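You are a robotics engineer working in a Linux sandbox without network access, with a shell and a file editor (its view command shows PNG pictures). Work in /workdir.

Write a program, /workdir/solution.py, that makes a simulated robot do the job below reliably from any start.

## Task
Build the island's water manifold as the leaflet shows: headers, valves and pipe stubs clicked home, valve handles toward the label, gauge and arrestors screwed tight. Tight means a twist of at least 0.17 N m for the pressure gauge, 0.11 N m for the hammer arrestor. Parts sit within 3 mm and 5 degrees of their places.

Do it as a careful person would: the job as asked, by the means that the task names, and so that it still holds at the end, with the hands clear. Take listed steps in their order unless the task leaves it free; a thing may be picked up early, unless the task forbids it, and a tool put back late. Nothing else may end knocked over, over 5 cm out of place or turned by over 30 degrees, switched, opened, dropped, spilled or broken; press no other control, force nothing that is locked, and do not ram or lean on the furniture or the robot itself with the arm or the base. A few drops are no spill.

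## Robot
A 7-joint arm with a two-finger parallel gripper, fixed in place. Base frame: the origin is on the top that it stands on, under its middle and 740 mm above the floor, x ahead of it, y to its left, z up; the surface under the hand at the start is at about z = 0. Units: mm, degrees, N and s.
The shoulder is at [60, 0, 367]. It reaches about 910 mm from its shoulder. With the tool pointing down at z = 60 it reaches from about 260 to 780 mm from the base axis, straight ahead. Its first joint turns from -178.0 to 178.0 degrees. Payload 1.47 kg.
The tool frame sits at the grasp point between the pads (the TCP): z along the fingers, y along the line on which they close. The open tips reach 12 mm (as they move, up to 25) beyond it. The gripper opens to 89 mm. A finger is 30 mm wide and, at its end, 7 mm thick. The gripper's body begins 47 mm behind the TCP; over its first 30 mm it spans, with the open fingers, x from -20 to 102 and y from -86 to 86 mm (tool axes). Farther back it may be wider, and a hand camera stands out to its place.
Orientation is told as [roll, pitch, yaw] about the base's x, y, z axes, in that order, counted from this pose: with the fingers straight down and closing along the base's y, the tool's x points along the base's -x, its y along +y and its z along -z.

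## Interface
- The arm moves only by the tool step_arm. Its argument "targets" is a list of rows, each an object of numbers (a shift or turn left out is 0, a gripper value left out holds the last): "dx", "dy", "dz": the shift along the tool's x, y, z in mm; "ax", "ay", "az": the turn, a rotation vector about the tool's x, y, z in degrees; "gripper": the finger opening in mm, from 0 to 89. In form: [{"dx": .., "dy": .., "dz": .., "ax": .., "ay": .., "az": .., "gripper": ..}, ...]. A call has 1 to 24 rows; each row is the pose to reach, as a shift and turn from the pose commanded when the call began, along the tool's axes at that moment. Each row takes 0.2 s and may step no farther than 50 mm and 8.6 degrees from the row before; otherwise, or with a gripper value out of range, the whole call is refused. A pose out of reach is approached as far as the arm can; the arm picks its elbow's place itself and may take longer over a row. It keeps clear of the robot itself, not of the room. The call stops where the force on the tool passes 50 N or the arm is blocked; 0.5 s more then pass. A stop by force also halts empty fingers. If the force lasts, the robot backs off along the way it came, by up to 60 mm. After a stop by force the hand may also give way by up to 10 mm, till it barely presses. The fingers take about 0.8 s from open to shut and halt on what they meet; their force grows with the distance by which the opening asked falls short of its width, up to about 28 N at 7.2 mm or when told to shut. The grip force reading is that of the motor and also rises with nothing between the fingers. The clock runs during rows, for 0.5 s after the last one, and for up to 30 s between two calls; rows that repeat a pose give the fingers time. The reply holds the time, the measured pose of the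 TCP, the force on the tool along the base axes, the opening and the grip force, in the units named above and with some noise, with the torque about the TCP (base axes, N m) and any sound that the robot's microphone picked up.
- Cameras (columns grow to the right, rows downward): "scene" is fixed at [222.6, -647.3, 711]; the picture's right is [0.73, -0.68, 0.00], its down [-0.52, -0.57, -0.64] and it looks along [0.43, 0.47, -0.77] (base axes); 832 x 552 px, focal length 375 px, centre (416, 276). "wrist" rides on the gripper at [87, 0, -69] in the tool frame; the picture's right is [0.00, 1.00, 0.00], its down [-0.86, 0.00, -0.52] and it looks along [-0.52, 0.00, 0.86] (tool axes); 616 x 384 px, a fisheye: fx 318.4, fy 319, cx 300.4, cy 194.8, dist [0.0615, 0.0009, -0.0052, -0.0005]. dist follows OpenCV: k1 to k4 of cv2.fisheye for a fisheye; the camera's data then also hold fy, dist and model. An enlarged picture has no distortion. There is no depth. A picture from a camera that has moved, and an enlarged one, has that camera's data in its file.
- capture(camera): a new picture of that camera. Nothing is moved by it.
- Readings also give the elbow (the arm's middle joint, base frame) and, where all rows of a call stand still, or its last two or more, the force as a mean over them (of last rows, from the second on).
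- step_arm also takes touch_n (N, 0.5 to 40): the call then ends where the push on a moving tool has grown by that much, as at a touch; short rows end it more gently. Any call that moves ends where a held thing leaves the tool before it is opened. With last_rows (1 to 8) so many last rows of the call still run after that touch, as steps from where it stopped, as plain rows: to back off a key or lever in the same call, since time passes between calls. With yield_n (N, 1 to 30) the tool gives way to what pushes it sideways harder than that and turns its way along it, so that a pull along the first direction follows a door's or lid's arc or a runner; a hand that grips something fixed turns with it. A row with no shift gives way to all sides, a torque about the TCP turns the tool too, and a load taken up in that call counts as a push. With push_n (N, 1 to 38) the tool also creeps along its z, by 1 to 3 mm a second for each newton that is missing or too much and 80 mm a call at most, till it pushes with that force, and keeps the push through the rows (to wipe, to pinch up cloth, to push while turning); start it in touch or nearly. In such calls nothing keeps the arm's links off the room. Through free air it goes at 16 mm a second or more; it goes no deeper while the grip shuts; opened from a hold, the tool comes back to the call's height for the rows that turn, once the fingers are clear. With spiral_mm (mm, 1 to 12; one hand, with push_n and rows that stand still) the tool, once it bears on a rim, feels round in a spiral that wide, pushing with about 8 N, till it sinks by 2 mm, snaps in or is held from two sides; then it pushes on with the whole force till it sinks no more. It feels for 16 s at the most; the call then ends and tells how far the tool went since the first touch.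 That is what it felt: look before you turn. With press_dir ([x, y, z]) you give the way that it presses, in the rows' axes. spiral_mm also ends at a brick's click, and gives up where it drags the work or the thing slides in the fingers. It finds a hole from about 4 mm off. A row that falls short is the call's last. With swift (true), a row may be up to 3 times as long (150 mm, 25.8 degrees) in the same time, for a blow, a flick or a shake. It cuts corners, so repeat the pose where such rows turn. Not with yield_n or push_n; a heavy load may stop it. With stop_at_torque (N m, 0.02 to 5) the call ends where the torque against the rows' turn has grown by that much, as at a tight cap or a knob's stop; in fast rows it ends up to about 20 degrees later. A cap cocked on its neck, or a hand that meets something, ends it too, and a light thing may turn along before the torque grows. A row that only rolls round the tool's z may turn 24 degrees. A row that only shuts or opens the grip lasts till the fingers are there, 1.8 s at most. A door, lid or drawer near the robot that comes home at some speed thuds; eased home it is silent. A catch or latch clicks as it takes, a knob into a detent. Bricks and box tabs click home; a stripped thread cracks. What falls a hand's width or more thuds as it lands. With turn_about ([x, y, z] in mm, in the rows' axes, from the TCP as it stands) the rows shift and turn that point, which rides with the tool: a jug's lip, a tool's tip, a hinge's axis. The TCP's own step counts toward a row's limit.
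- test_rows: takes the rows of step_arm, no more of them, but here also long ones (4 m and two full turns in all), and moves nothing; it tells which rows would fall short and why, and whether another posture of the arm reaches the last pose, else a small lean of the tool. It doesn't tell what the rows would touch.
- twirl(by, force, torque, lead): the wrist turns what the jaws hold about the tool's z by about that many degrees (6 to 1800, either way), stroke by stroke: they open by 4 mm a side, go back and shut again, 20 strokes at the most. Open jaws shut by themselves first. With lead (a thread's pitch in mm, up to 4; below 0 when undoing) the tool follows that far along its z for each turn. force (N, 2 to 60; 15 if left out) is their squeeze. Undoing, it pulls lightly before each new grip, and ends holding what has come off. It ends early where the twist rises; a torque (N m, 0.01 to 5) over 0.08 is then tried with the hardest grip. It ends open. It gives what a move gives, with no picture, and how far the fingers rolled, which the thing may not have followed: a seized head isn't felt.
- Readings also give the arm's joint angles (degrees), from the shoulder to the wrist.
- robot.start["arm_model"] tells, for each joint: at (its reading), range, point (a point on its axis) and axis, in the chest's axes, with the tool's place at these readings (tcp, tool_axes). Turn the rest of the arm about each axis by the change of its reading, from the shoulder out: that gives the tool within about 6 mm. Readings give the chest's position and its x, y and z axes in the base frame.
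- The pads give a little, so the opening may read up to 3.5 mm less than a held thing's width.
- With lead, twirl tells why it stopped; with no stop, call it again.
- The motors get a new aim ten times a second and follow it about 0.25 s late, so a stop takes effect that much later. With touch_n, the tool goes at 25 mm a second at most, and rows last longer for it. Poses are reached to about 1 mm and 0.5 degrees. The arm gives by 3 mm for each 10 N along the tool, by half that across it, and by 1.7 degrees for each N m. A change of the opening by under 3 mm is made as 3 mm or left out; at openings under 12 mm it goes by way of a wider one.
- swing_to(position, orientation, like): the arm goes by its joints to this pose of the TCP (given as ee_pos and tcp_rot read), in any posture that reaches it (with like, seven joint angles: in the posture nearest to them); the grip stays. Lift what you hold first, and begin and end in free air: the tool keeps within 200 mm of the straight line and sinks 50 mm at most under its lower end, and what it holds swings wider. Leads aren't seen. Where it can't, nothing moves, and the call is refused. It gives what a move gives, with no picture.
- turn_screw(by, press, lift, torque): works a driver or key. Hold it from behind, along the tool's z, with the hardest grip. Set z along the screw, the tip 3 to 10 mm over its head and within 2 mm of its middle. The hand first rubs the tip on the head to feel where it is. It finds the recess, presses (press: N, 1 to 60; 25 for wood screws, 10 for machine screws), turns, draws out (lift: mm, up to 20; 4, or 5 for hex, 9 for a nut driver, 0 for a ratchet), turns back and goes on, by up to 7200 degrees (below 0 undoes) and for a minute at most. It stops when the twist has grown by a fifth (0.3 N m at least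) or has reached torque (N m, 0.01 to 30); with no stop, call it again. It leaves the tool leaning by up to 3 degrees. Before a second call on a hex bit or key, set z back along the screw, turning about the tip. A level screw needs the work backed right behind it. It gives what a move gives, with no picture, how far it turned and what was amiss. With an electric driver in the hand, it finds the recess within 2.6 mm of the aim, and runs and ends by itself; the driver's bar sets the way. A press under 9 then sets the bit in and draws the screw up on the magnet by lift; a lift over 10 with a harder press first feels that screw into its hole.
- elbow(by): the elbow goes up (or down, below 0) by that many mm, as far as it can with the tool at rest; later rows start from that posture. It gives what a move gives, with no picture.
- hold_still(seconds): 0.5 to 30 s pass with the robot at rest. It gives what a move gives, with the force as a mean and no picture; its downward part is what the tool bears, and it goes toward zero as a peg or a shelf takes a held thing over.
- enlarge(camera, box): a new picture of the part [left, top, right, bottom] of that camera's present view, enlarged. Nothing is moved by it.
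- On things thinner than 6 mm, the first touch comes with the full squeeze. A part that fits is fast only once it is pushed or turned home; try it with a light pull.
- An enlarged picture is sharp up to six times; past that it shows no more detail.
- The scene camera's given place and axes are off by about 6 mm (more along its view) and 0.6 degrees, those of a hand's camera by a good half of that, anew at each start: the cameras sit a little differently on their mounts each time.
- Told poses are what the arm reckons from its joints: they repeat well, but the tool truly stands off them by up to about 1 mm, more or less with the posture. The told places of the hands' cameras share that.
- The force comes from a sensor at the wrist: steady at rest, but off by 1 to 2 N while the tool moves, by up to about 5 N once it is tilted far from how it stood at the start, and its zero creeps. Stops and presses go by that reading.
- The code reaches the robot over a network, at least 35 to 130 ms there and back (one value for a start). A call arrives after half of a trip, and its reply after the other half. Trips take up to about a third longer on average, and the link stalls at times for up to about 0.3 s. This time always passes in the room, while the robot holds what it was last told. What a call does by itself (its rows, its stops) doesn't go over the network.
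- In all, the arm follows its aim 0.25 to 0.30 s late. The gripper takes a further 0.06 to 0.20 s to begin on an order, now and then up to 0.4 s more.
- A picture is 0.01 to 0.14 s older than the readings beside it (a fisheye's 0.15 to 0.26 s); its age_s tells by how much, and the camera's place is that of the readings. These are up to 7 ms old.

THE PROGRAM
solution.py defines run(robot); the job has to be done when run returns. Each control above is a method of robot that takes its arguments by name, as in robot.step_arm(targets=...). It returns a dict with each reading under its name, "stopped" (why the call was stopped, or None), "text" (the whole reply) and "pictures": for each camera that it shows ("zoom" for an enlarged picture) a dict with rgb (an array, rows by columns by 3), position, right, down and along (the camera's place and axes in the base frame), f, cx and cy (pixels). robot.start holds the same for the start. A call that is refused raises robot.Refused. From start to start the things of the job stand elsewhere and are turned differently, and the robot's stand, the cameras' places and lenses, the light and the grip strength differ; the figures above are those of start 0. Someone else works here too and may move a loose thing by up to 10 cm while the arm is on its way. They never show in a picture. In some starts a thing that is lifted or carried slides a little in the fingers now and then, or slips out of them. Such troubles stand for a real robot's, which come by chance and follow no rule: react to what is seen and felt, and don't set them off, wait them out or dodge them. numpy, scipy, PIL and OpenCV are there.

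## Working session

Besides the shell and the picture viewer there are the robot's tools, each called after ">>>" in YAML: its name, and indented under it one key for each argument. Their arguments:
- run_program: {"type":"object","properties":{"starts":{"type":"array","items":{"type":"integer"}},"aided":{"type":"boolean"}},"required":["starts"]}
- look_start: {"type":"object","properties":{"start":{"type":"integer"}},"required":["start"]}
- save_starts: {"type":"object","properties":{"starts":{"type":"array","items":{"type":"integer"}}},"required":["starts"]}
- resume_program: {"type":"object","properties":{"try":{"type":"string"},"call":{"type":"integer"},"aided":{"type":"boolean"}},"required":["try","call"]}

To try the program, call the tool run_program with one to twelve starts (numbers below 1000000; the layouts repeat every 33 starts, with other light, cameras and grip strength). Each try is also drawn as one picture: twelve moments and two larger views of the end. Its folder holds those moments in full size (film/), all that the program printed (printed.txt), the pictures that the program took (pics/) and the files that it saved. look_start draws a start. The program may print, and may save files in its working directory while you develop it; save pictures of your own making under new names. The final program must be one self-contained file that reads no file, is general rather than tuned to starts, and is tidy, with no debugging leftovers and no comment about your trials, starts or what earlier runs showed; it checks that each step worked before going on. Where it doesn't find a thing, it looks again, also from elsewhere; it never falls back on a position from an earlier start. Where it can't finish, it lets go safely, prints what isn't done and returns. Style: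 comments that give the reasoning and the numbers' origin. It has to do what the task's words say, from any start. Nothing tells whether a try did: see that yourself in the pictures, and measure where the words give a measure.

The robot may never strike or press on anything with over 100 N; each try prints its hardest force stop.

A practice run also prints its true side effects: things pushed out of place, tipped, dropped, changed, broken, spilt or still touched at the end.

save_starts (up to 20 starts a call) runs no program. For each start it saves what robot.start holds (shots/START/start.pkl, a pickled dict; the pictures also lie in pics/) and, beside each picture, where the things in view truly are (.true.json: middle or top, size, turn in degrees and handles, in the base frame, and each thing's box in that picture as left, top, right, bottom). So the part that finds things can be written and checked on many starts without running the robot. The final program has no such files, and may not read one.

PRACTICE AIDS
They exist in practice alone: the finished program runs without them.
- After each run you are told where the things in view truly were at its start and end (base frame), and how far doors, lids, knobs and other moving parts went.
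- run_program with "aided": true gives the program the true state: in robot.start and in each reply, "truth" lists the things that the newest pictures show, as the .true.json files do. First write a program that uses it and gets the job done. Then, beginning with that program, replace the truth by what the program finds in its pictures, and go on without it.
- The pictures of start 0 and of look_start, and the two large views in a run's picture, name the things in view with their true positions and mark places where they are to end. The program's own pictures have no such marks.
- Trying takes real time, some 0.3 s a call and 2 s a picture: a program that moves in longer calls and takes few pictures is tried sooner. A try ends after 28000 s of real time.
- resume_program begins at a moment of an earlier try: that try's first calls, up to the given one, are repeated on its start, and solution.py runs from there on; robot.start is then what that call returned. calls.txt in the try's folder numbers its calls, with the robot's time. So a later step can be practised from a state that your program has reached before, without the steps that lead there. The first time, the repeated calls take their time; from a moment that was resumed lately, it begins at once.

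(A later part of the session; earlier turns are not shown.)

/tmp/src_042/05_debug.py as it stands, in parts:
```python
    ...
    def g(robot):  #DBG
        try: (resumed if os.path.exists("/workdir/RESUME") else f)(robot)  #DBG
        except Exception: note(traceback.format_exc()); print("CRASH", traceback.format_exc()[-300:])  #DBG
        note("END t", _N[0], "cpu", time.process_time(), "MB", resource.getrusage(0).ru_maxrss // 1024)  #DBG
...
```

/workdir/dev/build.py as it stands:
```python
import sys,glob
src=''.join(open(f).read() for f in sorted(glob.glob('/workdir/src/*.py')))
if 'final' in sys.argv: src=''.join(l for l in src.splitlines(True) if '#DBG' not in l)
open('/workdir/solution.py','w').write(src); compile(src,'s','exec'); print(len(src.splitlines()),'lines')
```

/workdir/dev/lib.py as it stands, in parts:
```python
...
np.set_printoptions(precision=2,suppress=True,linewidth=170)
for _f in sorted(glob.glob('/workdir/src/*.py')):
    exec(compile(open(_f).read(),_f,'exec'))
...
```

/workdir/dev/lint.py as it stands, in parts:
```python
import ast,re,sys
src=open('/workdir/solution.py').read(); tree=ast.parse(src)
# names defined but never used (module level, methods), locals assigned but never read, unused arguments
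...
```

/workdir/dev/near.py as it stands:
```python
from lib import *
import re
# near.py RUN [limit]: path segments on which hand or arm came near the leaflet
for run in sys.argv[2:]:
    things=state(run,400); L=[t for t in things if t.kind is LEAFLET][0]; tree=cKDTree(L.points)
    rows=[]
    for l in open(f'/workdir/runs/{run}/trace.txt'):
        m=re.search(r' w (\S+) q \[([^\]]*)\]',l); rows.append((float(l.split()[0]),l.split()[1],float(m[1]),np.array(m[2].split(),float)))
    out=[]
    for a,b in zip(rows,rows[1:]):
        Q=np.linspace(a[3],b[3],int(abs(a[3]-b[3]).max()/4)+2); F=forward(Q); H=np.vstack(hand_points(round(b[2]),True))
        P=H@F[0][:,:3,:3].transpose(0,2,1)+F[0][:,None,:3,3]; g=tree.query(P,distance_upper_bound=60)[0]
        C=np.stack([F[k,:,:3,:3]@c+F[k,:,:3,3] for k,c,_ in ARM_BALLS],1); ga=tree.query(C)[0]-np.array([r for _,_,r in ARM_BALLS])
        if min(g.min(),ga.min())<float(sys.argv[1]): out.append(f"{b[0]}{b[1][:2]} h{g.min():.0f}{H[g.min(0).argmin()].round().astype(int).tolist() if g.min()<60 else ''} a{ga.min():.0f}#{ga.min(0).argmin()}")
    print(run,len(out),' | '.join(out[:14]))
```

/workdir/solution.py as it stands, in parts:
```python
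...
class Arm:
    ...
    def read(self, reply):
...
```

```bash
cd /workdir; dev/sb 043 2>&1 | cut -c1-170 | head -60; export OMP_NUM_THREADS=1 OPENBLAS_NUM_THREADS=1; dev/py dev/near.py 12 $(ls runs | grep ^043) 2>&1 | cut -c1-200 | tail; grep -h "passed its limit" -B3 -A2 runs/043_*/log.txt | cut -c1-150
```

```text
== 043_start165007 END t 2186.90 cpu 466.77 MB 512
== 043_start256649 END t 2108.80 cpu 516.17 MB 540
lost sight of arrestor [367.1 358.8  12.4]
SETBACK arrestor the fingers did not close on the arrestor t 557.20
== 043_start33001 END t 2117.60 cpu 436.80 MB 514
SETBACK red valve the part slipped out of the fingers t 1202.40
lost sight of red valve [ 452.  -393.2   43.1]
== 043_start396009 END t 2305.90 cpu 532.76 MB 513
== 043_start660010 END t 1986.50 cpu 370.03 MB 505
== 043_start77391 END t 2064.60 cpu 441.57 MB 498
SETBACK blue valve the part slipped out of the fingers t 807.30
lost sight of blue valve [ 379.8 -516.9   43.5]
SETBACK blue valve the part slipped out of the fingers t 904.50
lost sight of blue valve [ 289.6 -377.6   84.1]
043_start165007 3 1070.5st h9[-43, 30, -78] a46#6 | 1071.7st h9[-43, 30, -78] a46#6 | 1073.7st h9[-43, 30, -78] a46#6
043_start256649 3 1283.9st h8[15, 66, -47] a38#5 | 1285.0st h11[15, 63, -46] a38#5 | 1286.8st h11[15, 63, -46] a38#5
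043_start33001 0 
043_start396009 0 
043_start660010 3 725.7st h10[15, 65, -47] a68#6 | 726.9st h11[15, 63, -46] a68#6 | 728.7st h11[15, 63, -46] a68#6
043_start77391 0 
  side 1.49 -5.94
   ! 953.80 step_arm {'touch_n': 4} {'stopped': 'stopped in row 15: the force on the tool changed by as much as was asked; the commanded po'}
  touch d=[-0.4 -0.7  6.9] r=[-0.   0.1 -0.1] [-0.3 -0.3  0.6] tilt 0.00 w 13.30
   ! 959.00 step_arm  {'stopped': 'stopped in row 2: the force on the tool passed its limit at 50 N (the readings are from af', 'heard': 'snap'}
  pressed d=[-1.2 -0.7  1. ] r=[ 0.1  0.1 -0.1] [0.2 0.  0.4] 1
  measure blue valve 1 0.74 d=[-0.3 -1.2  0.9] r=[-0.2  0.  -0.1]
--
  side 1.22 -3.27
   ! 1426.80 step_arm {'touch_n': 4} {'stopped': 'stopped in row 16: the force on the tool changed by as much as was asked; the commanded po'}
  touch d=[ 0.4 -0.2  6. ] r=[0.  0.1 0. ] [-0.1  0.   0.3] tilt 0.00 w 13.30
   ! 1433.70 step_arm  {'stopped': 'stopped in row 2: the force on the tool passed its limit at 50 N (the readings are from af', 'heard': 'snap'}
  pressed d=[ 0.1 -0.7  1.3] r=[ 0.1 -0.3 -0. ] [-0.6 -0.1  0. ] 1
  measure red valve 1 0.38 d=[-1.  -1.1  0.9] r=[-0.3  0.  -0.7]
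--
  side 0.40 -4.50
   ! 1014.50 step_arm {'touch_n': 4} {'stopped': 'stopped in row 16: the force on the tool changed by as much as was asked; the commanded po'}
  touch d=[-0.  -0.3  5.8] r=[0.2 0.  0.1] [-0.1 -0.3  0.3] tilt 0.00 w 13.10
   ! 1021.40 step_arm  {'stopped': 'stopped in row 2: the force on the tool passed its limit at 50 N (the readings are from af', 'heard': 'snap'}
  pressed d=[-1.9  1.5  0.9] r=[0.  0.2 0. ] [-0.3  0.2 -0.1] 1
  measure red valve 1 0.84 d=[-1.3 -0.9  0.4] r=[0.1 0.1 0.6]
--
  side 1.21 -4.51
   ! 1404.10 step_arm {'touch_n': 4} {'stopped': 'stopped in row 15: the force on the tool changed by as much as was asked; the commanded po'}
  touch d=[ 0.7 -0.4  8. ] r=[ 0.  -0.1 -0. ] [-0.2 -0.7  0.9] tilt 8.00 w 13.20
   ! 1413.00 step_arm  {'stopped': 'stopped in row 2: the force on the tool passed its limit at 50 N (the readings are from af', 'heard': 'snap'}
  pressed d=[ 0.1 -0.2 -0.6] r=[-0.3 -0.1  0.1] [-1.2  0.3  1.5] 1
  measure blue valve 1 0.35 d=[ 0.1 -0.6  1. ] r=[ 0.   0.4 -0.3]
```

View /workdir/runs/043_start165007/film.png

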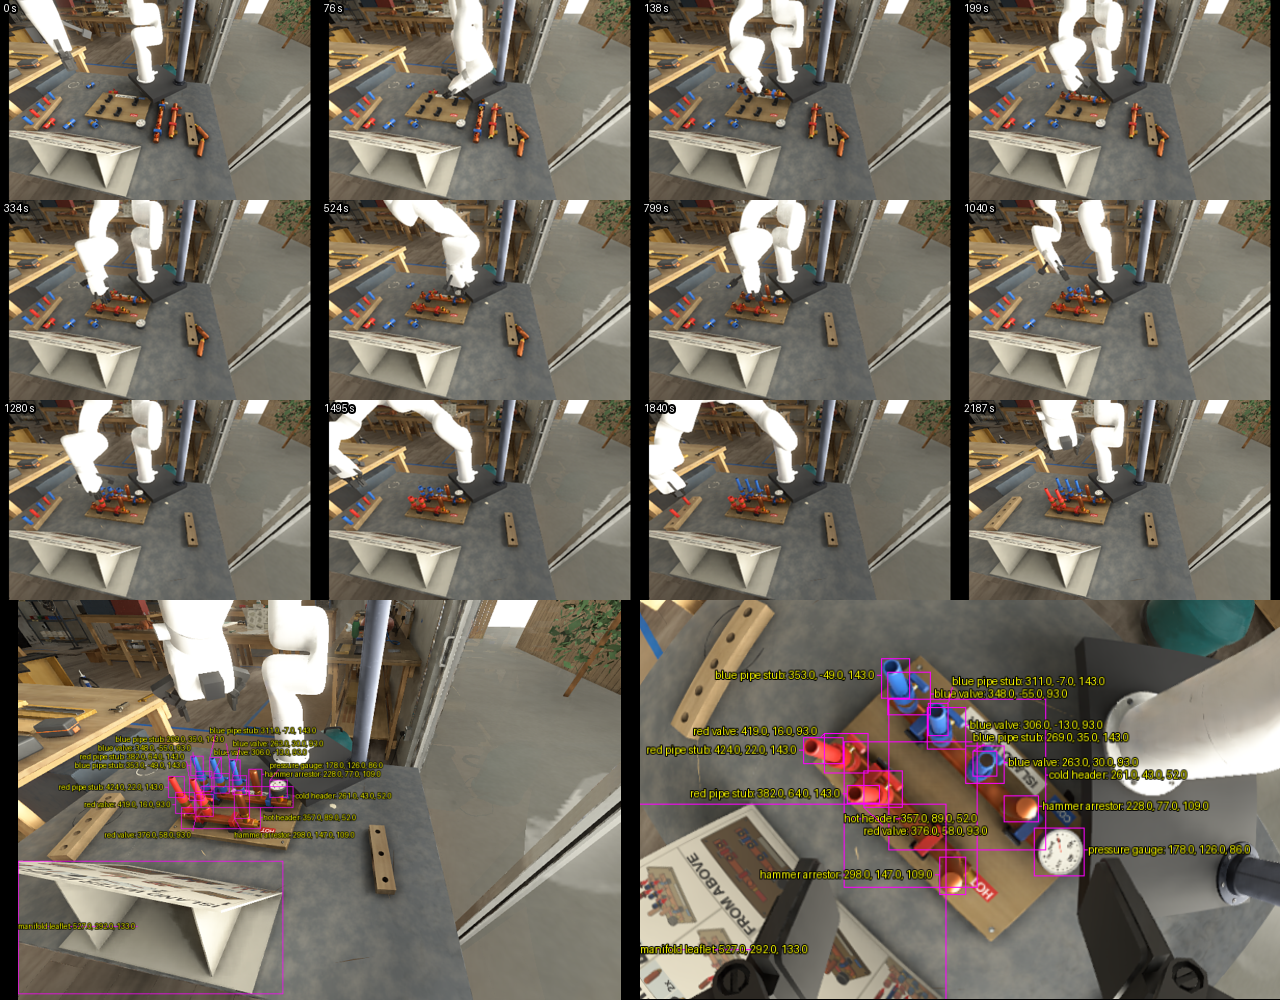

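>>> save_starts:
  starts: [2001,2002,2003,2004,2005,2006,2007,2008,2009,2010,2011,2012,2013,2014,2015,2016,2017,2018,2019,2020]

```text
shots/2001: start.pkl, pics/000_scene.true.json, pics/000_wrist.true.json
shots/2002: start.pkl, pics/000_scene.true.json, pics/000_wrist.true.json
shots/2003: start.pkl, pics/000_scene.true.json, pics/000_wrist.true.json
shots/2004: start.pkl, pics/000_scene.true.json, pics/000_wrist.true.json
shots/2005: start.pkl, pics/000_scene.true.json, pics/000_wrist.true.json
shots/2006: start.pkl, pics/000_scene.true.json, pics/000_wrist.true.json
shots/2007: start.pkl, pics/000_scene.true.json, pics/000_wrist.true.json
shots/2008: start.pkl, pics/000_scene.true.json, pics/000_wrist.true.json
shots/2009: start.pkl, pics/000_scene.true.json, pics/000_wrist.true.json
shots/2010: start.pkl, pics/000_scene.true.json, pics/000_wrist.true.json
shots/2011: start.pkl, pics/000_scene.true.json, pics/000_wrist.true.json
shots/2012: start.pkl, pics/000_scene.true.json, pics/000_wrist.true.json
shots/2013: start.pkl, pics/000_scene.true.json, pics/000_wrist.true.json
shots/2014: start.pkl, pics/000_scene.true.json, pics/000_wrist.true.json
shots/2015: start.pkl, pics/000_scene.true.json, pics/000_wrist.true.json
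shots/2016: start.pkl, pics/000_scene.true.json, pics/000_wrist.true.json
shots/2017: start.pkl, pics/000_scene.true.json, pics/000_wrist.true.json
shots/2018: start.pkl, pics/000_scene.true.json, pics/000_wrist.true.json
shots/2019: start.pkl, pics/000_scene.true.json, pics/000_wrist.true.json
shots/2020: start.pkl, pics/000_scene.true.json, pics/000_wrist.true.json
```

>>> save_starts:
  starts: [2021,2022,2023,2024,2025,2026,2027,2028,2029,2030,2031,2032,2033,2034,2035,2036,2037,2038,2039,2040]

```text
shots/2021: start.pkl, pics/000_scene.true.json, pics/000_wrist.true.json
shots/2022: start.pkl, pics/000_scene.true.json, pics/000_wrist.true.json
shots/2023: start.pkl, pics/000_scene.true.json, pics/000_wrist.true.json
shots/2024: start.pkl, pics/000_scene.true.json, pics/000_wrist.true.json
shots/2025: start.pkl, pics/000_scene.true.json, pics/000_wrist.true.json
shots/2026: start.pkl, pics/000_scene.true.json, pics/000_wrist.true.json
shots/2027: start.pkl, pics/000_scene.true.json, pics/000_wrist.true.json
shots/2028: start.pkl, pics/000_scene.true.json, pics/000_wrist.true.json
shots/2029: start.pkl, pics/000_scene.true.json, pics/000_wrist.true.json
shots/2030: start.pkl, pics/000_scene.true.json, pics/000_wrist.true.json
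shots/2031: start.pkl, pics/000_scene.true.json, pics/000_wrist.true.json
shots/2032: start.pkl, pics/000_scene.true.json, pics/000_wrist.true.json
shots/2033: start.pkl, pics/000_scene.true.json, pics/000_wrist.true.json
shots/2034: start.pkl, pics/000_scene.true.json, pics/000_wrist.true.json
shots/2035: start.pkl, pics/000_scene.true.json, pics/000_wrist.true.json
shots/2036: start.pkl, pics/000_scene.true.json, pics/000_wrist.true.json
shots/2037: start.pkl, pics/000_scene.true.json, pics/000_wrist.true.json
shots/2038: start.pkl, pics/000_scene.true.json, pics/000_wrist.true.json
shots/2039: start.pkl, pics/000_scene.true.json, pics/000_wrist.true.json
shots/2040: start.pkl, pics/000_scene.true.json, pics/000_wrist.true.json
```

>>> save_starts:
  starts: [2041,2042,2043,2044,2045,2046,2047,2048,2049,2050,2051,2052,2053,2054,2055,2056,2057,2058,2059,2060]

```text
shots/2041: start.pkl, pics/000_scene.true.json, pics/000_wrist.true.json
shots/2042: start.pkl, pics/000_scene.true.json, pics/000_wrist.true.json
shots/2043: start.pkl, pics/000_scene.true.json, pics/000_wrist.true.json
shots/2044: start.pkl, pics/000_scene.true.json, pics/000_wrist.true.json
shots/2045: start.pkl, pics/000_scene.true.json, pics/000_wrist.true.json
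shots/2046: start.pkl, pics/000_scene.true.json, pics/000_wrist.true.json
shots/2047: start.pkl, pics/000_scene.true.json, pics/000_wrist.true.json
shots/2048: start.pkl, pics/000_scene.true.json, pics/000_wrist.true.json
shots/2049: start.pkl, pics/000_scene.true.json, pics/000_wrist.true.json
shots/2050: start.pkl, pics/000_scene.true.json, pics/000_wrist.true.json
shots/2051: start.pkl, pics/000_scene.true.json, pics/000_wrist.true.json
shots/2052: start.pkl, pics/000_scene.true.json, pics/000_wrist.true.json
shots/2053: start.pkl, pics/000_scene.true.json, pics/000_wrist.true.json
shots/2054: start.pkl, pics/000_scene.true.json, pics/000_wrist.true.json
shots/2055: start.pkl, pics/000_scene.true.json, pics/000_wrist.true.json
shots/2056: start.pkl, pics/000_scene.true.json, pics/000_wrist.true.json
shots/2057: start.pkl, pics/000_scene.true.json, pics/000_wrist.true.json
shots/2058: start.pkl, pics/000_scene.true.json, pics/000_wrist.true.json
shots/2059: start.pkl, pics/000_scene.true.json, pics/000_wrist.true.json
shots/2060: start.pkl, pics/000_scene.true.json, pics/000_wrist.true.json
```

>>> save_starts:
  starts: [2061,2062,2063,2064,2065,2066,2067,2068,2069,2070,2071,2072,2073,2074,2075,2076,2077,2078,2079,2080]

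```text
shots/2061: start.pkl, pics/000_scene.true.json, pics/000_wrist.true.json
shots/2062: start.pkl, pics/000_scene.true.json, pics/000_wrist.true.json
shots/2063: start.pkl, pics/000_scene.true.json, pics/000_wrist.true.json
shots/2064: start.pkl, pics/000_scene.true.json, pics/000_wrist.true.json
shots/2065: start.pkl, pics/000_scene.true.json, pics/000_wrist.true.json
shots/2066: start.pkl, pics/000_scene.true.json, pics/000_wrist.true.json
shots/2067: start.pkl, pics/000_scene.true.json, pics/000_wrist.true.json
shots/2068: start.pkl, pics/000_scene.true.json, pics/000_wrist.true.json
shots/2069: start.pkl, pics/000_scene.true.json, pics/000_wrist.true.json
shots/2070: start.pkl, pics/000_scene.true.json, pics/000_wrist.true.json
shots/2071: start.pkl, pics/000_scene.true.json, pics/000_wrist.true.json
shots/2072: start.pkl, pics/000_scene.true.json, pics/000_wrist.true.json
shots/2073: start.pkl, pics/000_scene.true.json, pics/000_wrist.true.json
shots/2074: start.pkl, pics/000_scene.true.json, pics/000_wrist.true.json
shots/2075: start.pkl, pics/000_scene.true.json, pics/000_wrist.true.json
shots/2076: start.pkl, pics/000_scene.true.json, pics/000_wrist.true.json
shots/2077: start.pkl, pics/000_scene.true.json, pics/000_wrist.true.json
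shots/2078: start.pkl, pics/000_scene.true.json, pics/000_wrist.true.json
shots/2079: start.pkl, pics/000_scene.true.json, pics/000_wrist.true.json
shots/2080: start.pkl, pics/000_scene.true.json, pics/000_wrist.true.json
```

```bash
cd /workdir; ls runs/043_start33001/pics | head -5; ls shots/2001/pics; df -h /workdir | tail -1
```

```text
000_scene.json
000_scene.png
000_wrist.json
000_wrist.png
007_wrist.json
000_scene.json
000_scene.png
000_scene.true.json
000_wrist.json
000_wrist.png
000_wrist.true.json
/dev/vda        252G  6.3G   75G   8% /
```

```bash
cd /workdir && cat > dev/extreme.py <<'E'
import glob,re,cv2,numpy as np
def feats(d):
    out=[]
    for cam in ('wrist','scene'):
        im=cv2.imread(f'{d}/pics/000_{cam}.png')[...,::-1].astype(np.float32)
        mid=cv2.blur(im,(5,5))[60:-60:3,120:-120:3].reshape(-1,3)
        rgb=mid[(mid.min(1)>20)&(mid.max(1)<245)]; t=rgb/rgb.mean(1,keepdims=True); g=np.ones(3)
        for s in (.4,.25,.15,.1):
            m=np.ptp(t/g,axis=1)<s; g=np.median(t[m],0)
        level=np.median(rgb[m].mean(1))
        y=im.mean(2)[60:-60,120:-120]; lap=cv2.Laplacian(y,cv2.CV_32F)
        grain=np.median(np.abs(lap))/level*100
        g1=np.abs(cv2.Sobel(y,cv2.CV_32F,1,0)); g2=np.abs(cv2.Sobel(cv2.GaussianBlur(y,(0,0),1.5),cv2.CV_32F,1,0))
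        out+=[level,100*(g[0]-g[2]),100*(g[1]-1),grain,np.percentile(g1,99.7)/np.percentile(g2,99.7),100*(im[60:-60,120:-120].max(2)>252).mean()]
    return out
names=[c+' '+n for c in 'ws' for n in('level','warm','green','grain','sharp','burnt')]
ran=sorted({d for d in glob.glob('runs/0[34]*_start*') if int(d[5:8]) in(35,36,37,39,40,42,43)})
new=sorted(glob.glob('shots/20??'))
R=np.array([feats(d) for d in ran]); N=np.array([feats(d) for d in new])
for k,n in enumerate(names):
    o=N[:,k].argsort()
    print(f'{n:9} ran {R[:,k].min():6.1f}..{R[:,k].max():6.1f} | low',*[f'{new[i][6:]}:{N[i,k]:.1f}' for i in o[:3]],'| high',*[f'{new[i][6:]}:{N[i,k]:.1f}' for i in o[::-1][:3]])
E
python3 dev/extreme.py
```

```text
w level   ran   66.7.. 177.7 | low 2071:57.0 2042:60.4 2020:67.4 | high 2016:180.8 2069:180.7 2008:179.7
w warm    ran  -16.5..  26.4 | low 2073:-24.2 2059:-11.1 2048:-10.8 | high 2077:27.8 2040:26.6 2031:25.7
w green   ran   -0.5..   4.1 | low 2073:-2.3 2050:-1.3 2060:-1.0 | high 2059:4.1 2016:3.9 2051:3.1
w grain   ran    1.7..   7.7 | low 2059:1.5 2003:1.5 2050:1.6 | high 2020:7.4 2024:6.7 2042:6.6
w sharp   ran    1.4..   2.2 | low 2050:1.4 2034:1.5 2015:1.5 | high 2024:2.2 2059:2.2 2072:2.2
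w burnt   ran    0.0..   1.5 | low 2001:0.0 2002:0.0 2005:0.0 | high 2078:18.7 2052:9.6 2008:4.1
s level   ran   69.6.. 156.3 | low 2066:77.8 2017:79.9 2054:84.3 | high 2037:164.6 2029:164.1 2035:160.8
s warm    ran  -10.7..  21.2 | low 2014:-12.5 2056:-10.1 2012:-9.6 | high 2042:35.1 2031:30.7 2030:27.9
s green   ran   -0.9..   2.4 | low 2005:-2.1 2071:-2.1 2042:-1.8 | high 2080:2.6 2045:2.5 2037:2.2
s grain   ran    1.9..   7.1 | low 2008:2.0 2030:2.2 2072:2.3 | high 2076:6.6 2059:6.4 2066:5.6
s sharp   ran    1.9..   3.0 | low 2054:1.8 2052:1.9 2033:2.0 | high 2046:2.8 2057:2.8 2067:2.8
s burnt   ran    0.0..  10.1 | low 2066:0.0 2017:0.0 2057:0.0 | high 2031:14.2 2016:10.7 2060:9.9
```

```bash
cd /workdir; grep -c DBG solution.py
```

```text
96
```

>>> run_program:
  starts: [2071,2042,2073,2078,2052,2031]

```text
start 2071: the program ran to its end; ended at 2019 s after 1265 calls; force stops 0; side effects: none; picture: runs/048_start2071/film.png
truly, at the start (base frame, mm): cold header middle [264.0, 251.0, 31.0], turned 2.0 degrees; hot header middle [511.0, 337.0, 20.0], turned 178.0 degrees; hammer arrestor middle [242.0, 436.0, 13.0], turned 32.0 degrees; hammer arrestor middle [168.0, 516.0, 13.0], turned 9.0 degrees; pressure gauge middle [417.0, 541.0, 26.0], turned 61.0 degrees; blue valve middle [583.0, -206.0, 13.0], turned -104.0 degrees; blue valve middle [172.0, -243.0, 13.0], turned -47.0 degrees; blue valve middle [400.0, -3.0, 13.0], turned -174.0 degrees; red valve middle [513.0, -414.0, 13.0], turned 132.0 degrees; red valve middle [364.0, -480.0, 13.0], turned 44.0 degrees; blue pipe stub middle [225.0, -346.0, 48.0], turned -97.0 degrees; blue pipe stub middle [324.0, -359.0, 48.0], turned -97.0 degrees; blue pipe stub middle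 [423.0, -372.0, 48.0], turned -97.0 degrees; red pipe stub middle [274.0, -353.0, 48.0], turned -97.0 degrees; red pipe stub middle [374.0, -365.0, 48.0], turned -97.0 degrees; pipe holder middle [324.0, -359.0, 15.0], turned -97.0 degrees
truly, at the end (base frame, mm): cold header middle [215.0, 46.0, 52.0], turned -90.0 degrees; hot header middle [315.0, 10.0, 52.0], turned -90.0 degrees; hammer arrestor middle [315.0, 93.0, 109.0], turned -30.0 degrees; hammer arrestor middle [215.0, 93.0, 109.0], turned 77.0 degrees; pressure gauge middle [215.0, 163.0, 86.0], turned -115.0 degrees; blue valve middle [207.0, 35.0, 93.0], turned -88.0 degrees; blue valve middle [207.0, -85.0, 93.0], turned -90.0 degrees; blue valve middle [207.0, -25.0, 93.0], turned -89.0 degrees; red valve middle [307.0, -25.0, 93.0], turned -90.0 degrees; red valve middle [307.0, -85.0, 93.0], turned -90.0 degrees; blue pipe stub middle [215.0, -25.0, 143.0], turned 6.0 degrees; blue pipe stub middle [215.0, -85.0, 143.0], turned -40.0 degrees; blue pipe stub middle [215.0, 35.0, 143.0], turned -114.0 degrees; red pipe stub middle [315.0, -25.0, 143.0], turned -16.0 degrees; red pipe stub middle [315.0, -85.0, 143.0], turned -151.0 degrees; manifold leaflet middle [557.0, 57.0, 133.0], turned -84.0 degrees
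truly, parts that move: battery charger battery release key turns from 0 (shut) to 12 (open) degrees: -0 at the start, -0 to -0 on the way, -0 at the end
The manifold is built.

start 2042: the program ran to its end; ended at 1952 s after 1243 calls; force stops 2, the hardest at 50 N; side effects: none; picture: runs/048_start2042/film.png
truly, at the start (base frame, mm): cold header middle [347.0, 145.0, 31.0], turned 5.0 degrees; hot header middle [273.0, 215.0, 31.0], turned 0.0 degrees; hammer arrestor middle [321.0, 267.0, 13.0], turned -83.0 degrees; hammer arrestor middle [373.0, 398.0, 13.0], turned -134.0 degrees; pressure gauge middle [273.0, 406.0, 26.0], turned -143.0 degrees; blue valve middle [492.0, -413.0, 13.0], turned -117.0 degrees; blue valve middle [293.0, -413.0, 13.0], turned 91.0 degrees; blue valve middle [418.0, -15.0, 13.0], turned -150.0 degrees; red valve middle [274.0, -653.0, 13.0], turned -180.0 degrees; red valve middle [86.0, -228.0, 13.0], turned 73.0 degrees; blue pipe stub middle [201.0, -530.0, 48.0], turned -91.0 degrees; blue pipe stub middle [301.0, -531.0, 48.0], turned -91.0 degrees; blue pipe stub middle [401.0, -532.0, 48.0], turned -91.0 degrees; red pipe stub middle [251.0, -531.0, 48.0], turned -91.0 degrees; red pipe stub middle [351.0, -532.0, 48.0], turned -91.0 degrees; gauge holder middle [306.0, 315.0, 12.0], turned -90.0 degrees
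truly, at the end (base frame, mm): cold header middle [215.0, -104.0, 52.0], turned -90.0 degrees; hot header middle [315.0, -140.0, 52.0], turned -90.0 degrees; hammer arrestor middle [215.0, -57.0, 109.0], turned 34.0 degrees; hammer arrestor middle [315.0, -57.0, 109.0], turned 25.0 degrees; pressure gauge middle [215.0, 13.0, 86.0], turned 69.0 degrees; blue valve middle [207.0, -235.0, 93.0], turned -89.0 degrees; blue valve middle [207.0, -115.0, 93.0], turned -90.0 degrees; blue valve middle [207.0, -175.0, 93.0], turned -89.0 degrees; red valve middle [307.0, -235.0, 93.0], turned -90.0 degrees; red valve middle [307.0, -175.0, 93.0], turned -89.0 degrees; blue pipe stub middle [215.0, -235.0, 143.0], turned 34.0 degrees; blue pipe stub middle [215.0, -115.0, 143.0], turned 27.0 degrees; blue pipe stub middle [215.0, -175.0, 143.0], turned 114.0 degrees; red pipe stub middle [315.0, -235.0, 143.0], turned -179.0 degrees; red pipe stub middle [315.0, -175.0, 143.0], turned 44.0 degrees; manifold leaflet middle [574.0, -141.0, 133.0], turned -92.0 degrees
The manifold is built.

start 2073: the program ran to its end; ended at 1947 s after 1312 calls; force stops 1, the hardest at 50 N; side effects: none; picture: runs/048_start2073/film.png
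truly, at the start (base frame, mm): cold header middle [359.0, 89.0, 31.0], turned 0.0 degrees; hot header middle [211.0, 170.0, 31.0], turned -7.0 degrees; hammer arrestor middle [344.0, 51.0, 12.0], turned 67.0 degrees; hammer arrestor middle [187.0, 352.0, 13.0], turned 88.0 degrees; pressure gauge middle [338.0, 340.0, 26.0], turned -36.0 degrees; blue valve middle [495.0, -480.0, 13.0], turned 160.0 degrees; blue valve middle [284.0, -644.0, 13.0], turned 149.0 degrees; blue valve middle [387.0, -142.0, 13.0], turned 14.0 degrees; red valve middle [345.0, -361.0, 13.0], turned -87.0 degrees; red valve middle [74.0, -297.0, 13.0], turned -5.0 degrees; blue pipe stub middle [173.0, -506.0, 48.0], turned -86.0 degrees; blue pipe stub middle [273.0, -499.0, 48.0], turned -86.0 degrees; blue pipe stub middle [373.0, -492.0, 48.0], turned -86.0 degrees; red pipe stub middle [223.0, -502.0, 48.0], turned -86.0 degrees; red pipe stub middle [323.0, -496.0, 48.0], turned -86.0 degrees; manifold leaflet middle [576.0, -189.0, 133.0], turned -92.0 degrees
truly, at the end (base frame, mm): cold header middle [215.0, -154.0, 52.0], turned -90.0 degrees; hot header middle [315.0, -190.0, 52.0], turned -90.0 degrees; hammer arrestor middle [315.0, -107.0, 109.0], turned -103.0 degrees; hammer arrestor middle [215.0, -107.0, 109.0], turned -143.0 degrees; pressure gauge middle [215.0, -37.0, 86.0], turned -15.0 degrees; blue valve middle [207.0, -165.0, 93.0], turned -89.0 degrees; blue valve middle [207.0, -225.0, 93.0], turned -90.0 degrees; blue valve middle [207.0, -285.0, 93.0], turned -89.0 degrees; red valve middle [307.0, -225.0, 93.0], turned -88.0 degrees; red valve middle [307.0, -285.0, 93.0], turned -90.0 degrees; blue pipe stub middle [215.0, -165.0, 143.0], turned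 -146.0 degrees; blue pipe stub middle [215.0, -285.0, 143.0], turned 46.0 degrees; blue pipe stub middle [215.0, -225.0, 143.0], turned 43.0 degrees; red pipe stub middle [315.0, -285.0, 143.0], turned 97.0 degrees; red pipe stub middle [315.0, -225.0, 143.0], turned -30.0 degrees; manifold leaflet middle [576.0, -189.0, 133.0], turned -92.0 degrees
The manifold is built.

start 2078: the program ran to its end; ended at 2124 s after 1386 calls; force stops 1, the hardest at 50 N; side effects: none; picture: runs/048_start2078/film.png
truly, at the start (base frame, mm): cold header middle [288.0, 113.0, 31.0], turned 5.0 degrees; hot header middle [276.0, 231.0, 31.0], turned -12.0 degrees; hammer arrestor middle [484.0, 244.0, 12.0], turned 49.0 degrees; hammer arrestor middle [479.0, 299.0, 13.0], turned -153.0 degrees; pressure gauge middle [326.0, 379.0, 26.0], turned -140.0 degrees; blue valve middle [340.0, -372.0, 13.0], turned 180.0 degrees; blue valve middle [473.0, -442.0, 13.0], turned 123.0 degrees; blue valve middle [312.0, -625.0, 13.0], turned 16.0 degrees; red valve middle [386.0, -450.0, 13.0], turned 103.0 degrees; red valve middle [93.0, -347.0, 13.0], turned 16.0 degrees; blue pipe stub middle [220.0, -525.0, 48.0], turned -90.0 degrees; blue pipe stub middle [320.0, -525.0, 48.0], turned -90.0 degrees; blue pipe stub middle [420.0, -525.0, 48.0], turned -90.0 degrees; red pipe stub middle [270.0, -525.0, 48.0], turned -90.0 degrees; red pipe stub middle [370.0, -525.0, 48.0], turned -90.0 degrees; manifold leaflet middle [554.0, -158.0, 133.0], turned -83.0 degrees
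truly, at the end (base frame, mm): cold header middle [215.0, -104.0, 52.0], turned -90.0 degrees; hot header middle [315.0, -140.0, 52.0], turned -90.0 degrees; hammer arrestor middle [215.0, -57.0, 109.0], turned -49.0 degrees; hammer arrestor middle [315.0, -57.0, 109.0], turned -45.0 degrees; pressure gauge middle [215.0, 13.0, 86.0], turned 66.0 degrees; blue valve middle [207.0, -115.0, 93.0], turned -89.0 degrees; blue valve middle [207.0, -175.0, 93.0], turned -89.0 degrees; blue valve middle [207.0, -235.0, 93.0], turned -89.0 degrees; red valve middle [307.0, -175.0, 93.0], turned -91.0 degrees; red valve middle [307.0, -235.0, 93.0], turned -90.0 degrees; blue pipe stub middle [215.0, -175.0, 143.0], turned -150.0 degrees; blue pipe stub middle [215.0, -234.0, 143.0], turned 16.0 degrees; blue pipe stub middle [215.0, -115.0, 143.0], turned -169.0 degrees; red pipe stub middle [315.0, -175.0, 143.0], turned -128.0 degrees; red pipe stub middle [315.0, -236.0, 143.0], turned -23.0 degrees; manifold leaflet middle [554.0, -158.0, 133.0], turned -83.0 degrees
The manifold is built.

start 2052: the program ran to its end; ended at 1924 s after 1267 calls; force stops 0; side effects: none; picture: runs/048_start2052/film.png
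truly, at the start (base frame, mm): cold header middle [275.0, 101.0, 31.0], turned 6.0 degrees; hot header middle [271.0, 197.0, 31.0], turned 0.0 degrees; hammer arrestor middle [386.0, -25.0, 13.0], turned 170.0 degrees; hammer arrestor middle [466.0, 271.0, 13.0], turned -62.0 degrees; pressure gauge middle [147.0, 307.0, 26.0], turned 33.0 degrees; blue valve middle [292.0, -386.0, 13.0], turned 108.0 degrees; blue valve middle [565.0, -417.0, 13.0], turned -164.0 degrees; blue valve middle [376.0, -511.0, 13.0], turned -65.0 degrees; red valve middle [508.0, -544.0, 13.0], turned -52.0 degrees; red valve middle [426.0, -326.0, 13.0], turned 110.0 degrees; blue pipe stub middle [172.0, -590.0, 48.0], turned -105.0 degrees; blue pipe stub middle [269.0, -616.0, 48.0], turned -105.0 degrees; blue pipe stub middle [365.0, -641.0, 48.0], turned -105.0 degrees; red pipe stub middle [220.0, -603.0, 48.0], turned -105.0 degrees; red pipe stub middle [317.0, -628.0, 48.0], turned -105.0 degrees; manifold leaflet middle [549.0, -56.0, 133.0], turned -89.0 degrees
truly, at the end (base frame, mm): cold header middle [215.0, -154.0, 52.0], turned -90.0 degrees; hot header middle [315.0, -190.0, 52.0], turned -90.0 degrees; hammer arrestor middle [315.0, -107.0, 109.0], turned -13.0 degrees; hammer arrestor middle [215.0, -107.0, 109.0], turned 24.0 degrees; pressure gauge middle [215.0, -37.0, 86.0], turned -27.0 degrees; blue valve middle [207.0, -225.0, 93.0], turned -91.0 degrees; blue valve middle [207.0, -285.0, 93.0], turned -91.0 degrees; blue valve middle [207.0, -165.0, 93.0], turned -90.0 degrees; red valve middle [307.0, -225.0, 93.0], turned -91.0 degrees; red valve middle [307.0, -285.0, 93.0], turned -90.0 degrees; blue pipe stub middle [215.0, -225.0, 143.0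], turned 44.0 degrees; blue pipe stub middle [215.0, -285.0, 143.0], turned 165.0 degrees; blue pipe stub middle [215.0, -165.0, 143.0], turned 107.0 degrees; red pipe stub middle [315.0, -284.0, 143.0], turned 6.0 degrees; red pipe stub middle [315.0, -225.0, 143.0], turned 32.0 degrees; manifold leaflet middle [549.0, -56.0, 133.0], turned -89.0 degrees
The manifold is built.

start 2031: the program ran to its end; ended at 2063 s after 1296 calls; force stops 1, the hardest at 54 N; side effects: none; picture: runs/048_start2031/film.png
truly, at the start (base frame, mm): cold header middle [302.0, 111.0, 31.0], turned 7.0 degrees; hot header middle [412.0, 214.0, 20.0], turned -6.0 degrees; hammer arrestor middle [547.0, 178.0, 13.0], turned 139.0 degrees; hammer arrestor middle [358.0, 367.0, 13.0], turned -5.0 degrees; pressure gauge middle [187.0, 377.0, 26.0], turned -178.0 degrees; blue valve middle [162.0, -620.0, 13.0], turned 35.0 degrees; blue valve middle [395.0, -148.0, 13.0], turned -47.0 degrees; blue valve middle [385.0, -318.0, 13.0], turned 134.0 degrees; red valve middle [94.0, -356.0, 13.0], turned -89.0 degrees; red valve middle [538.0, -407.0, 13.0], turned 5.0 degrees; blue pipe stub middle [149.0, -520.0, 48.0], turned -91.0 degrees; blue pipe stub middle [249.0, -521.0, 48.0], turned -91.0 degrees; blue pipe stub middle [349.0, -523.0, 48.0], turned -91.0 degrees; red pipe stub middle [199.0, -521.0, 48.0], turned -91.0 degrees; red pipe stub middle [299.0, -522.0, 48.0], turned -91.0 degrees; manifold leaflet middle [574.0, -120.0, 133.0], turned -90.0 degrees
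truly, at the end (base frame, mm): cold header middle [215.0, -104.0, 52.0], turned -90.0 degrees; hot header middle [315.0, -140.0, 52.0], turned -90.0 degrees; hammer arrestor middle [215.0, -57.0, 109.0], turned -16.0 degrees; hammer arrestor middle [315.0, -57.0, 109.0], turned 22.0 degrees; pressure gauge middle [215.0, 13.0, 86.0], turned 132.0 degrees; blue valve middle [207.0, -235.0, 93.0], turned -89.0 degrees; blue valve middle [207.0, -175.0, 93.0], turned -88.0 degrees; blue valve middle [207.0, -115.0, 93.0], turned -89.0 degrees; red valve middle [307.0, -175.0, 93.0], turned -89.0 degrees; red valve middle [307.0, -235.0, 93.0], turned -90.0 degrees; blue pipe stub middle [215.0, -115.0, 143.0], turned 45.0 degrees; blue pipe stub middle [215.0, -235.0, 143.0], turned 39.0 degrees; blue pipe stub middle [215.0, -175.0, 143.0], turned 40.0 degrees; red pipe stub middle [315.0, -175.0, 143.0], turned 3.0 degrees; red pipe stub middle [315.0, -235.0, 143.0], turned 13.0 degrees; manifold leaflet middle [574.0, -120.0, 133.0], turned -90.0 degrees
The manifold is built.
```

```bash
cd /workdir; dev/sb 048 2>&1 | cut -c1-150 | head -50; grep -h "passed its limit" -B2 -A1 runs/048_start2031/log.txt | cut -c1-170; grep -h "^scene\|^calibrated" runs/048_*/log.txt | cut -d' ' -f1,2 | tr '\n' ' '
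```

```text
== 048_start2031 END t 2063.00 cpu 357.27 MB 512
SETBACK red valve the part slipped out of the fingers t 967.80
lost sight of red valve [  95.5 -363.4   39.9]
== 048_start2042 END t 1951.60 cpu 297.71 MB 521
== 048_start2052 END t 1923.70 cpu 356.09 MB 528
lost sight of red header [272.5 196.8  21. ]
SETBACK red header the red header is no longer where it was t 110.40
== 048_start2071 END t 2018.50 cpu 337.53 MB 526
SETBACK arrestor the part slipped out of the fingers t 713.20
lost sight of arrestor [242.3 434.9  42.4]
== 048_start2073 END t 1946.70 cpu 280.98 MB 501
lost sight of blue header [359.6  89.9  21. ]
SETBACK blue header the blue header is no longer where it was t 179.60
== 048_start2078 END t 2124.20 cpu 326.52 MB 507
lost sight of red valve [ 101.2 -345.8   13.2]
SETBACK red valve the fingers did not close on the red valve t 928.60
lost sight of red valve [  53.3 -352.4   30. ]
SETBACK red valve something is no longer where it was t 942.90
lost sight of red valve [  50.  -353.2   29.8]
SETBACK red valve something is no longer where it was t 953.70
   ! 1341.90 step_arm {'touch_n': 4} {'stopped': 'stopped in row 17: the force on the tool changed by as much as was asked; the commanded po'}
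  touch d=[-0.2 -0.2  5.6] r=[-0.  -0.1 -0. ] [-0.6  0.   0.8] tilt 0.00 w 12.70
   ! 1349.20 step_arm  {'stopped': 'stopped in row 2: the force on the tool passed its limit at 54 N (the readings are from af', 'heard': 'snap'}
  pressed d=[-1.3  0.1 -0.1] r=[-0.3 -0.1 -0.1] [-1.5  0.8  1.4] 1
calibrated 0.77 calibrated 0.85 scene 0.91 calibrated 0.79 calibrated 0.86 scene 0.78 calibrated 0.76 calibrated 0.82 scene 0.97 calibrated 0.70 calibrated 0.79 scene 0.93 calibrated 0.74 calibrated 0.83 scene 0.89 calibrated 0.78 calibrated 0.81 scene 0.98 
```

```bash
cd /workdir && ls RESUME 2>/dev/null; python3 dev/build.py final && python3 dev/lint.py && awk 'length>120' solution.py | wc -l; grep -n -i "truth\|pickle\|open(\|DBG\|note(\|trial\|start [0-9]\|earlier\|sleep" solution.py | cut -c1-140; cp solution.py /tmp/final_v1.py; md5sum solution.py; sed -n 1,26p solution.py; tail -42 solution.py
```

```text
2646 lines
undefined set()
0
345c35ac45b29a4c0e48a7b38751ba08  solution.py
"""Builds the island's water manifold in the leaflet's order: headers, gauge and arrestors, valves, stubs.

All things are found in the pictures, by fitting solid models to the rims of their colours. The board
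serves to calibrate both cameras. A part is looked at just before it is taken, again in the fingers
over its seat, and a last time when it is built in. A push fit counts as home only at its click, a
thread as tight only by the twist at the wrist. A step that doesn't work is a Setback: the hand gets
clear, what is missing is looked for anew, and the step is tried again.

Lengths are in mm, angles in degrees, forces in N and twists in N m. A plan's costs have no unit: an
easy grasp or posture costs under 1, and one at the edge of what can be done costs 2 to 4.
"""

import contextlib
import functools
import itertools

import cv2
import numpy as np
from scipy.ndimage import distance_transform_edt, map_coordinates
from scipy.spatial import ConvexHull, cKDTree
from scipy.spatial.transform import Rotation

# ---------------------------------------------------------------------------------------------
# Poses (4 x 4 matrices) and solids
# ---------------------------------------------------------------------------------------------

                waiting = [[seat for seat in queue if not seat.done and seat.setbacks < PATIENCE
                            and (not isinstance(seat.base, Seat) or seat.base.done)] for queue in queues]
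                seats = [queue[0] for queue in waiting if queue]
                if not seats:
                    break
                self.advance(seats)

    def stand_back(self):
        """Takes the open hand well away from the work."""
        self.recover()
        with contextlib.suppress(Setback, self.arm.robot.Refused):  # it is clear of everything already
            self.go_and_look(self.board[:3, 3], 450)



def run(robot):
    job = Job(robot)
    for height in (520, 570, 470):
        try:
            job.survey(height)
            break
        except (Setback, robot.Refused) as setback:
            trouble = setback
    else:
        print(f"Nothing is done: {trouble}.")
        return
    steps = leaflet_steps(job.things[0])
    seats = [seat for queues in steps for queue in queues for seat in queue]
    try:
        job.build(steps)
        # The hand has worked close by the stubs and their valves' handles, so each is looked at once more.
        for seat in seats:
            seat.done &= seat.kind.name != "stub"
        job.build(steps)
    except Exception as error:  # whatever it is, the hand still has to let go and get clear
        print(f"The work is broken off: {error!r}.")
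    job.stand_back()
    for seat in seats:
        if not seat.done:
            print(f"Not done: one {seat.kind} ({seat.trouble}).")
    if all(seat.done for seat in seats):
        print("The manifold is built.")
```

```bash
cd /workdir && cat > dev/build.py <<'E'
import sys,glob,re
src=''.join(open(f).read() for f in sorted(glob.glob('/workdir/src/*.py')))
if 'final' in sys.argv:
    src=''.join(l for l in src.splitlines(True) if '#DBG' not in l)
    src=re.sub(r'\n{4,}','\n\n\n',src)
    src=re.sub(r'\n{2,}(# -{20,}\n# \w)',r'\n\n\n\1',src)
    src=re.sub(r'\n{3,}( +\S)',r'\n\n\1',src)
open('/workdir/solution.py','w').write(src); compile(src,'s','exec'); print(len(src.splitlines()),'lines')
E
python3 dev/build.py final && python3 dev/lint.py && diff <(grep -v '^$' solution.py) <(grep -v '^$' /tmp/final_v1.py) && echo same code; grep -n ' $' solution.py | wc -l; cp solution.py /tmp/final_v1.py; md5sum solution.py
```

```text
2653 lines
undefined set()
same code
0
f44ca18a582b18aa39036c99022fa684  solution.py
```

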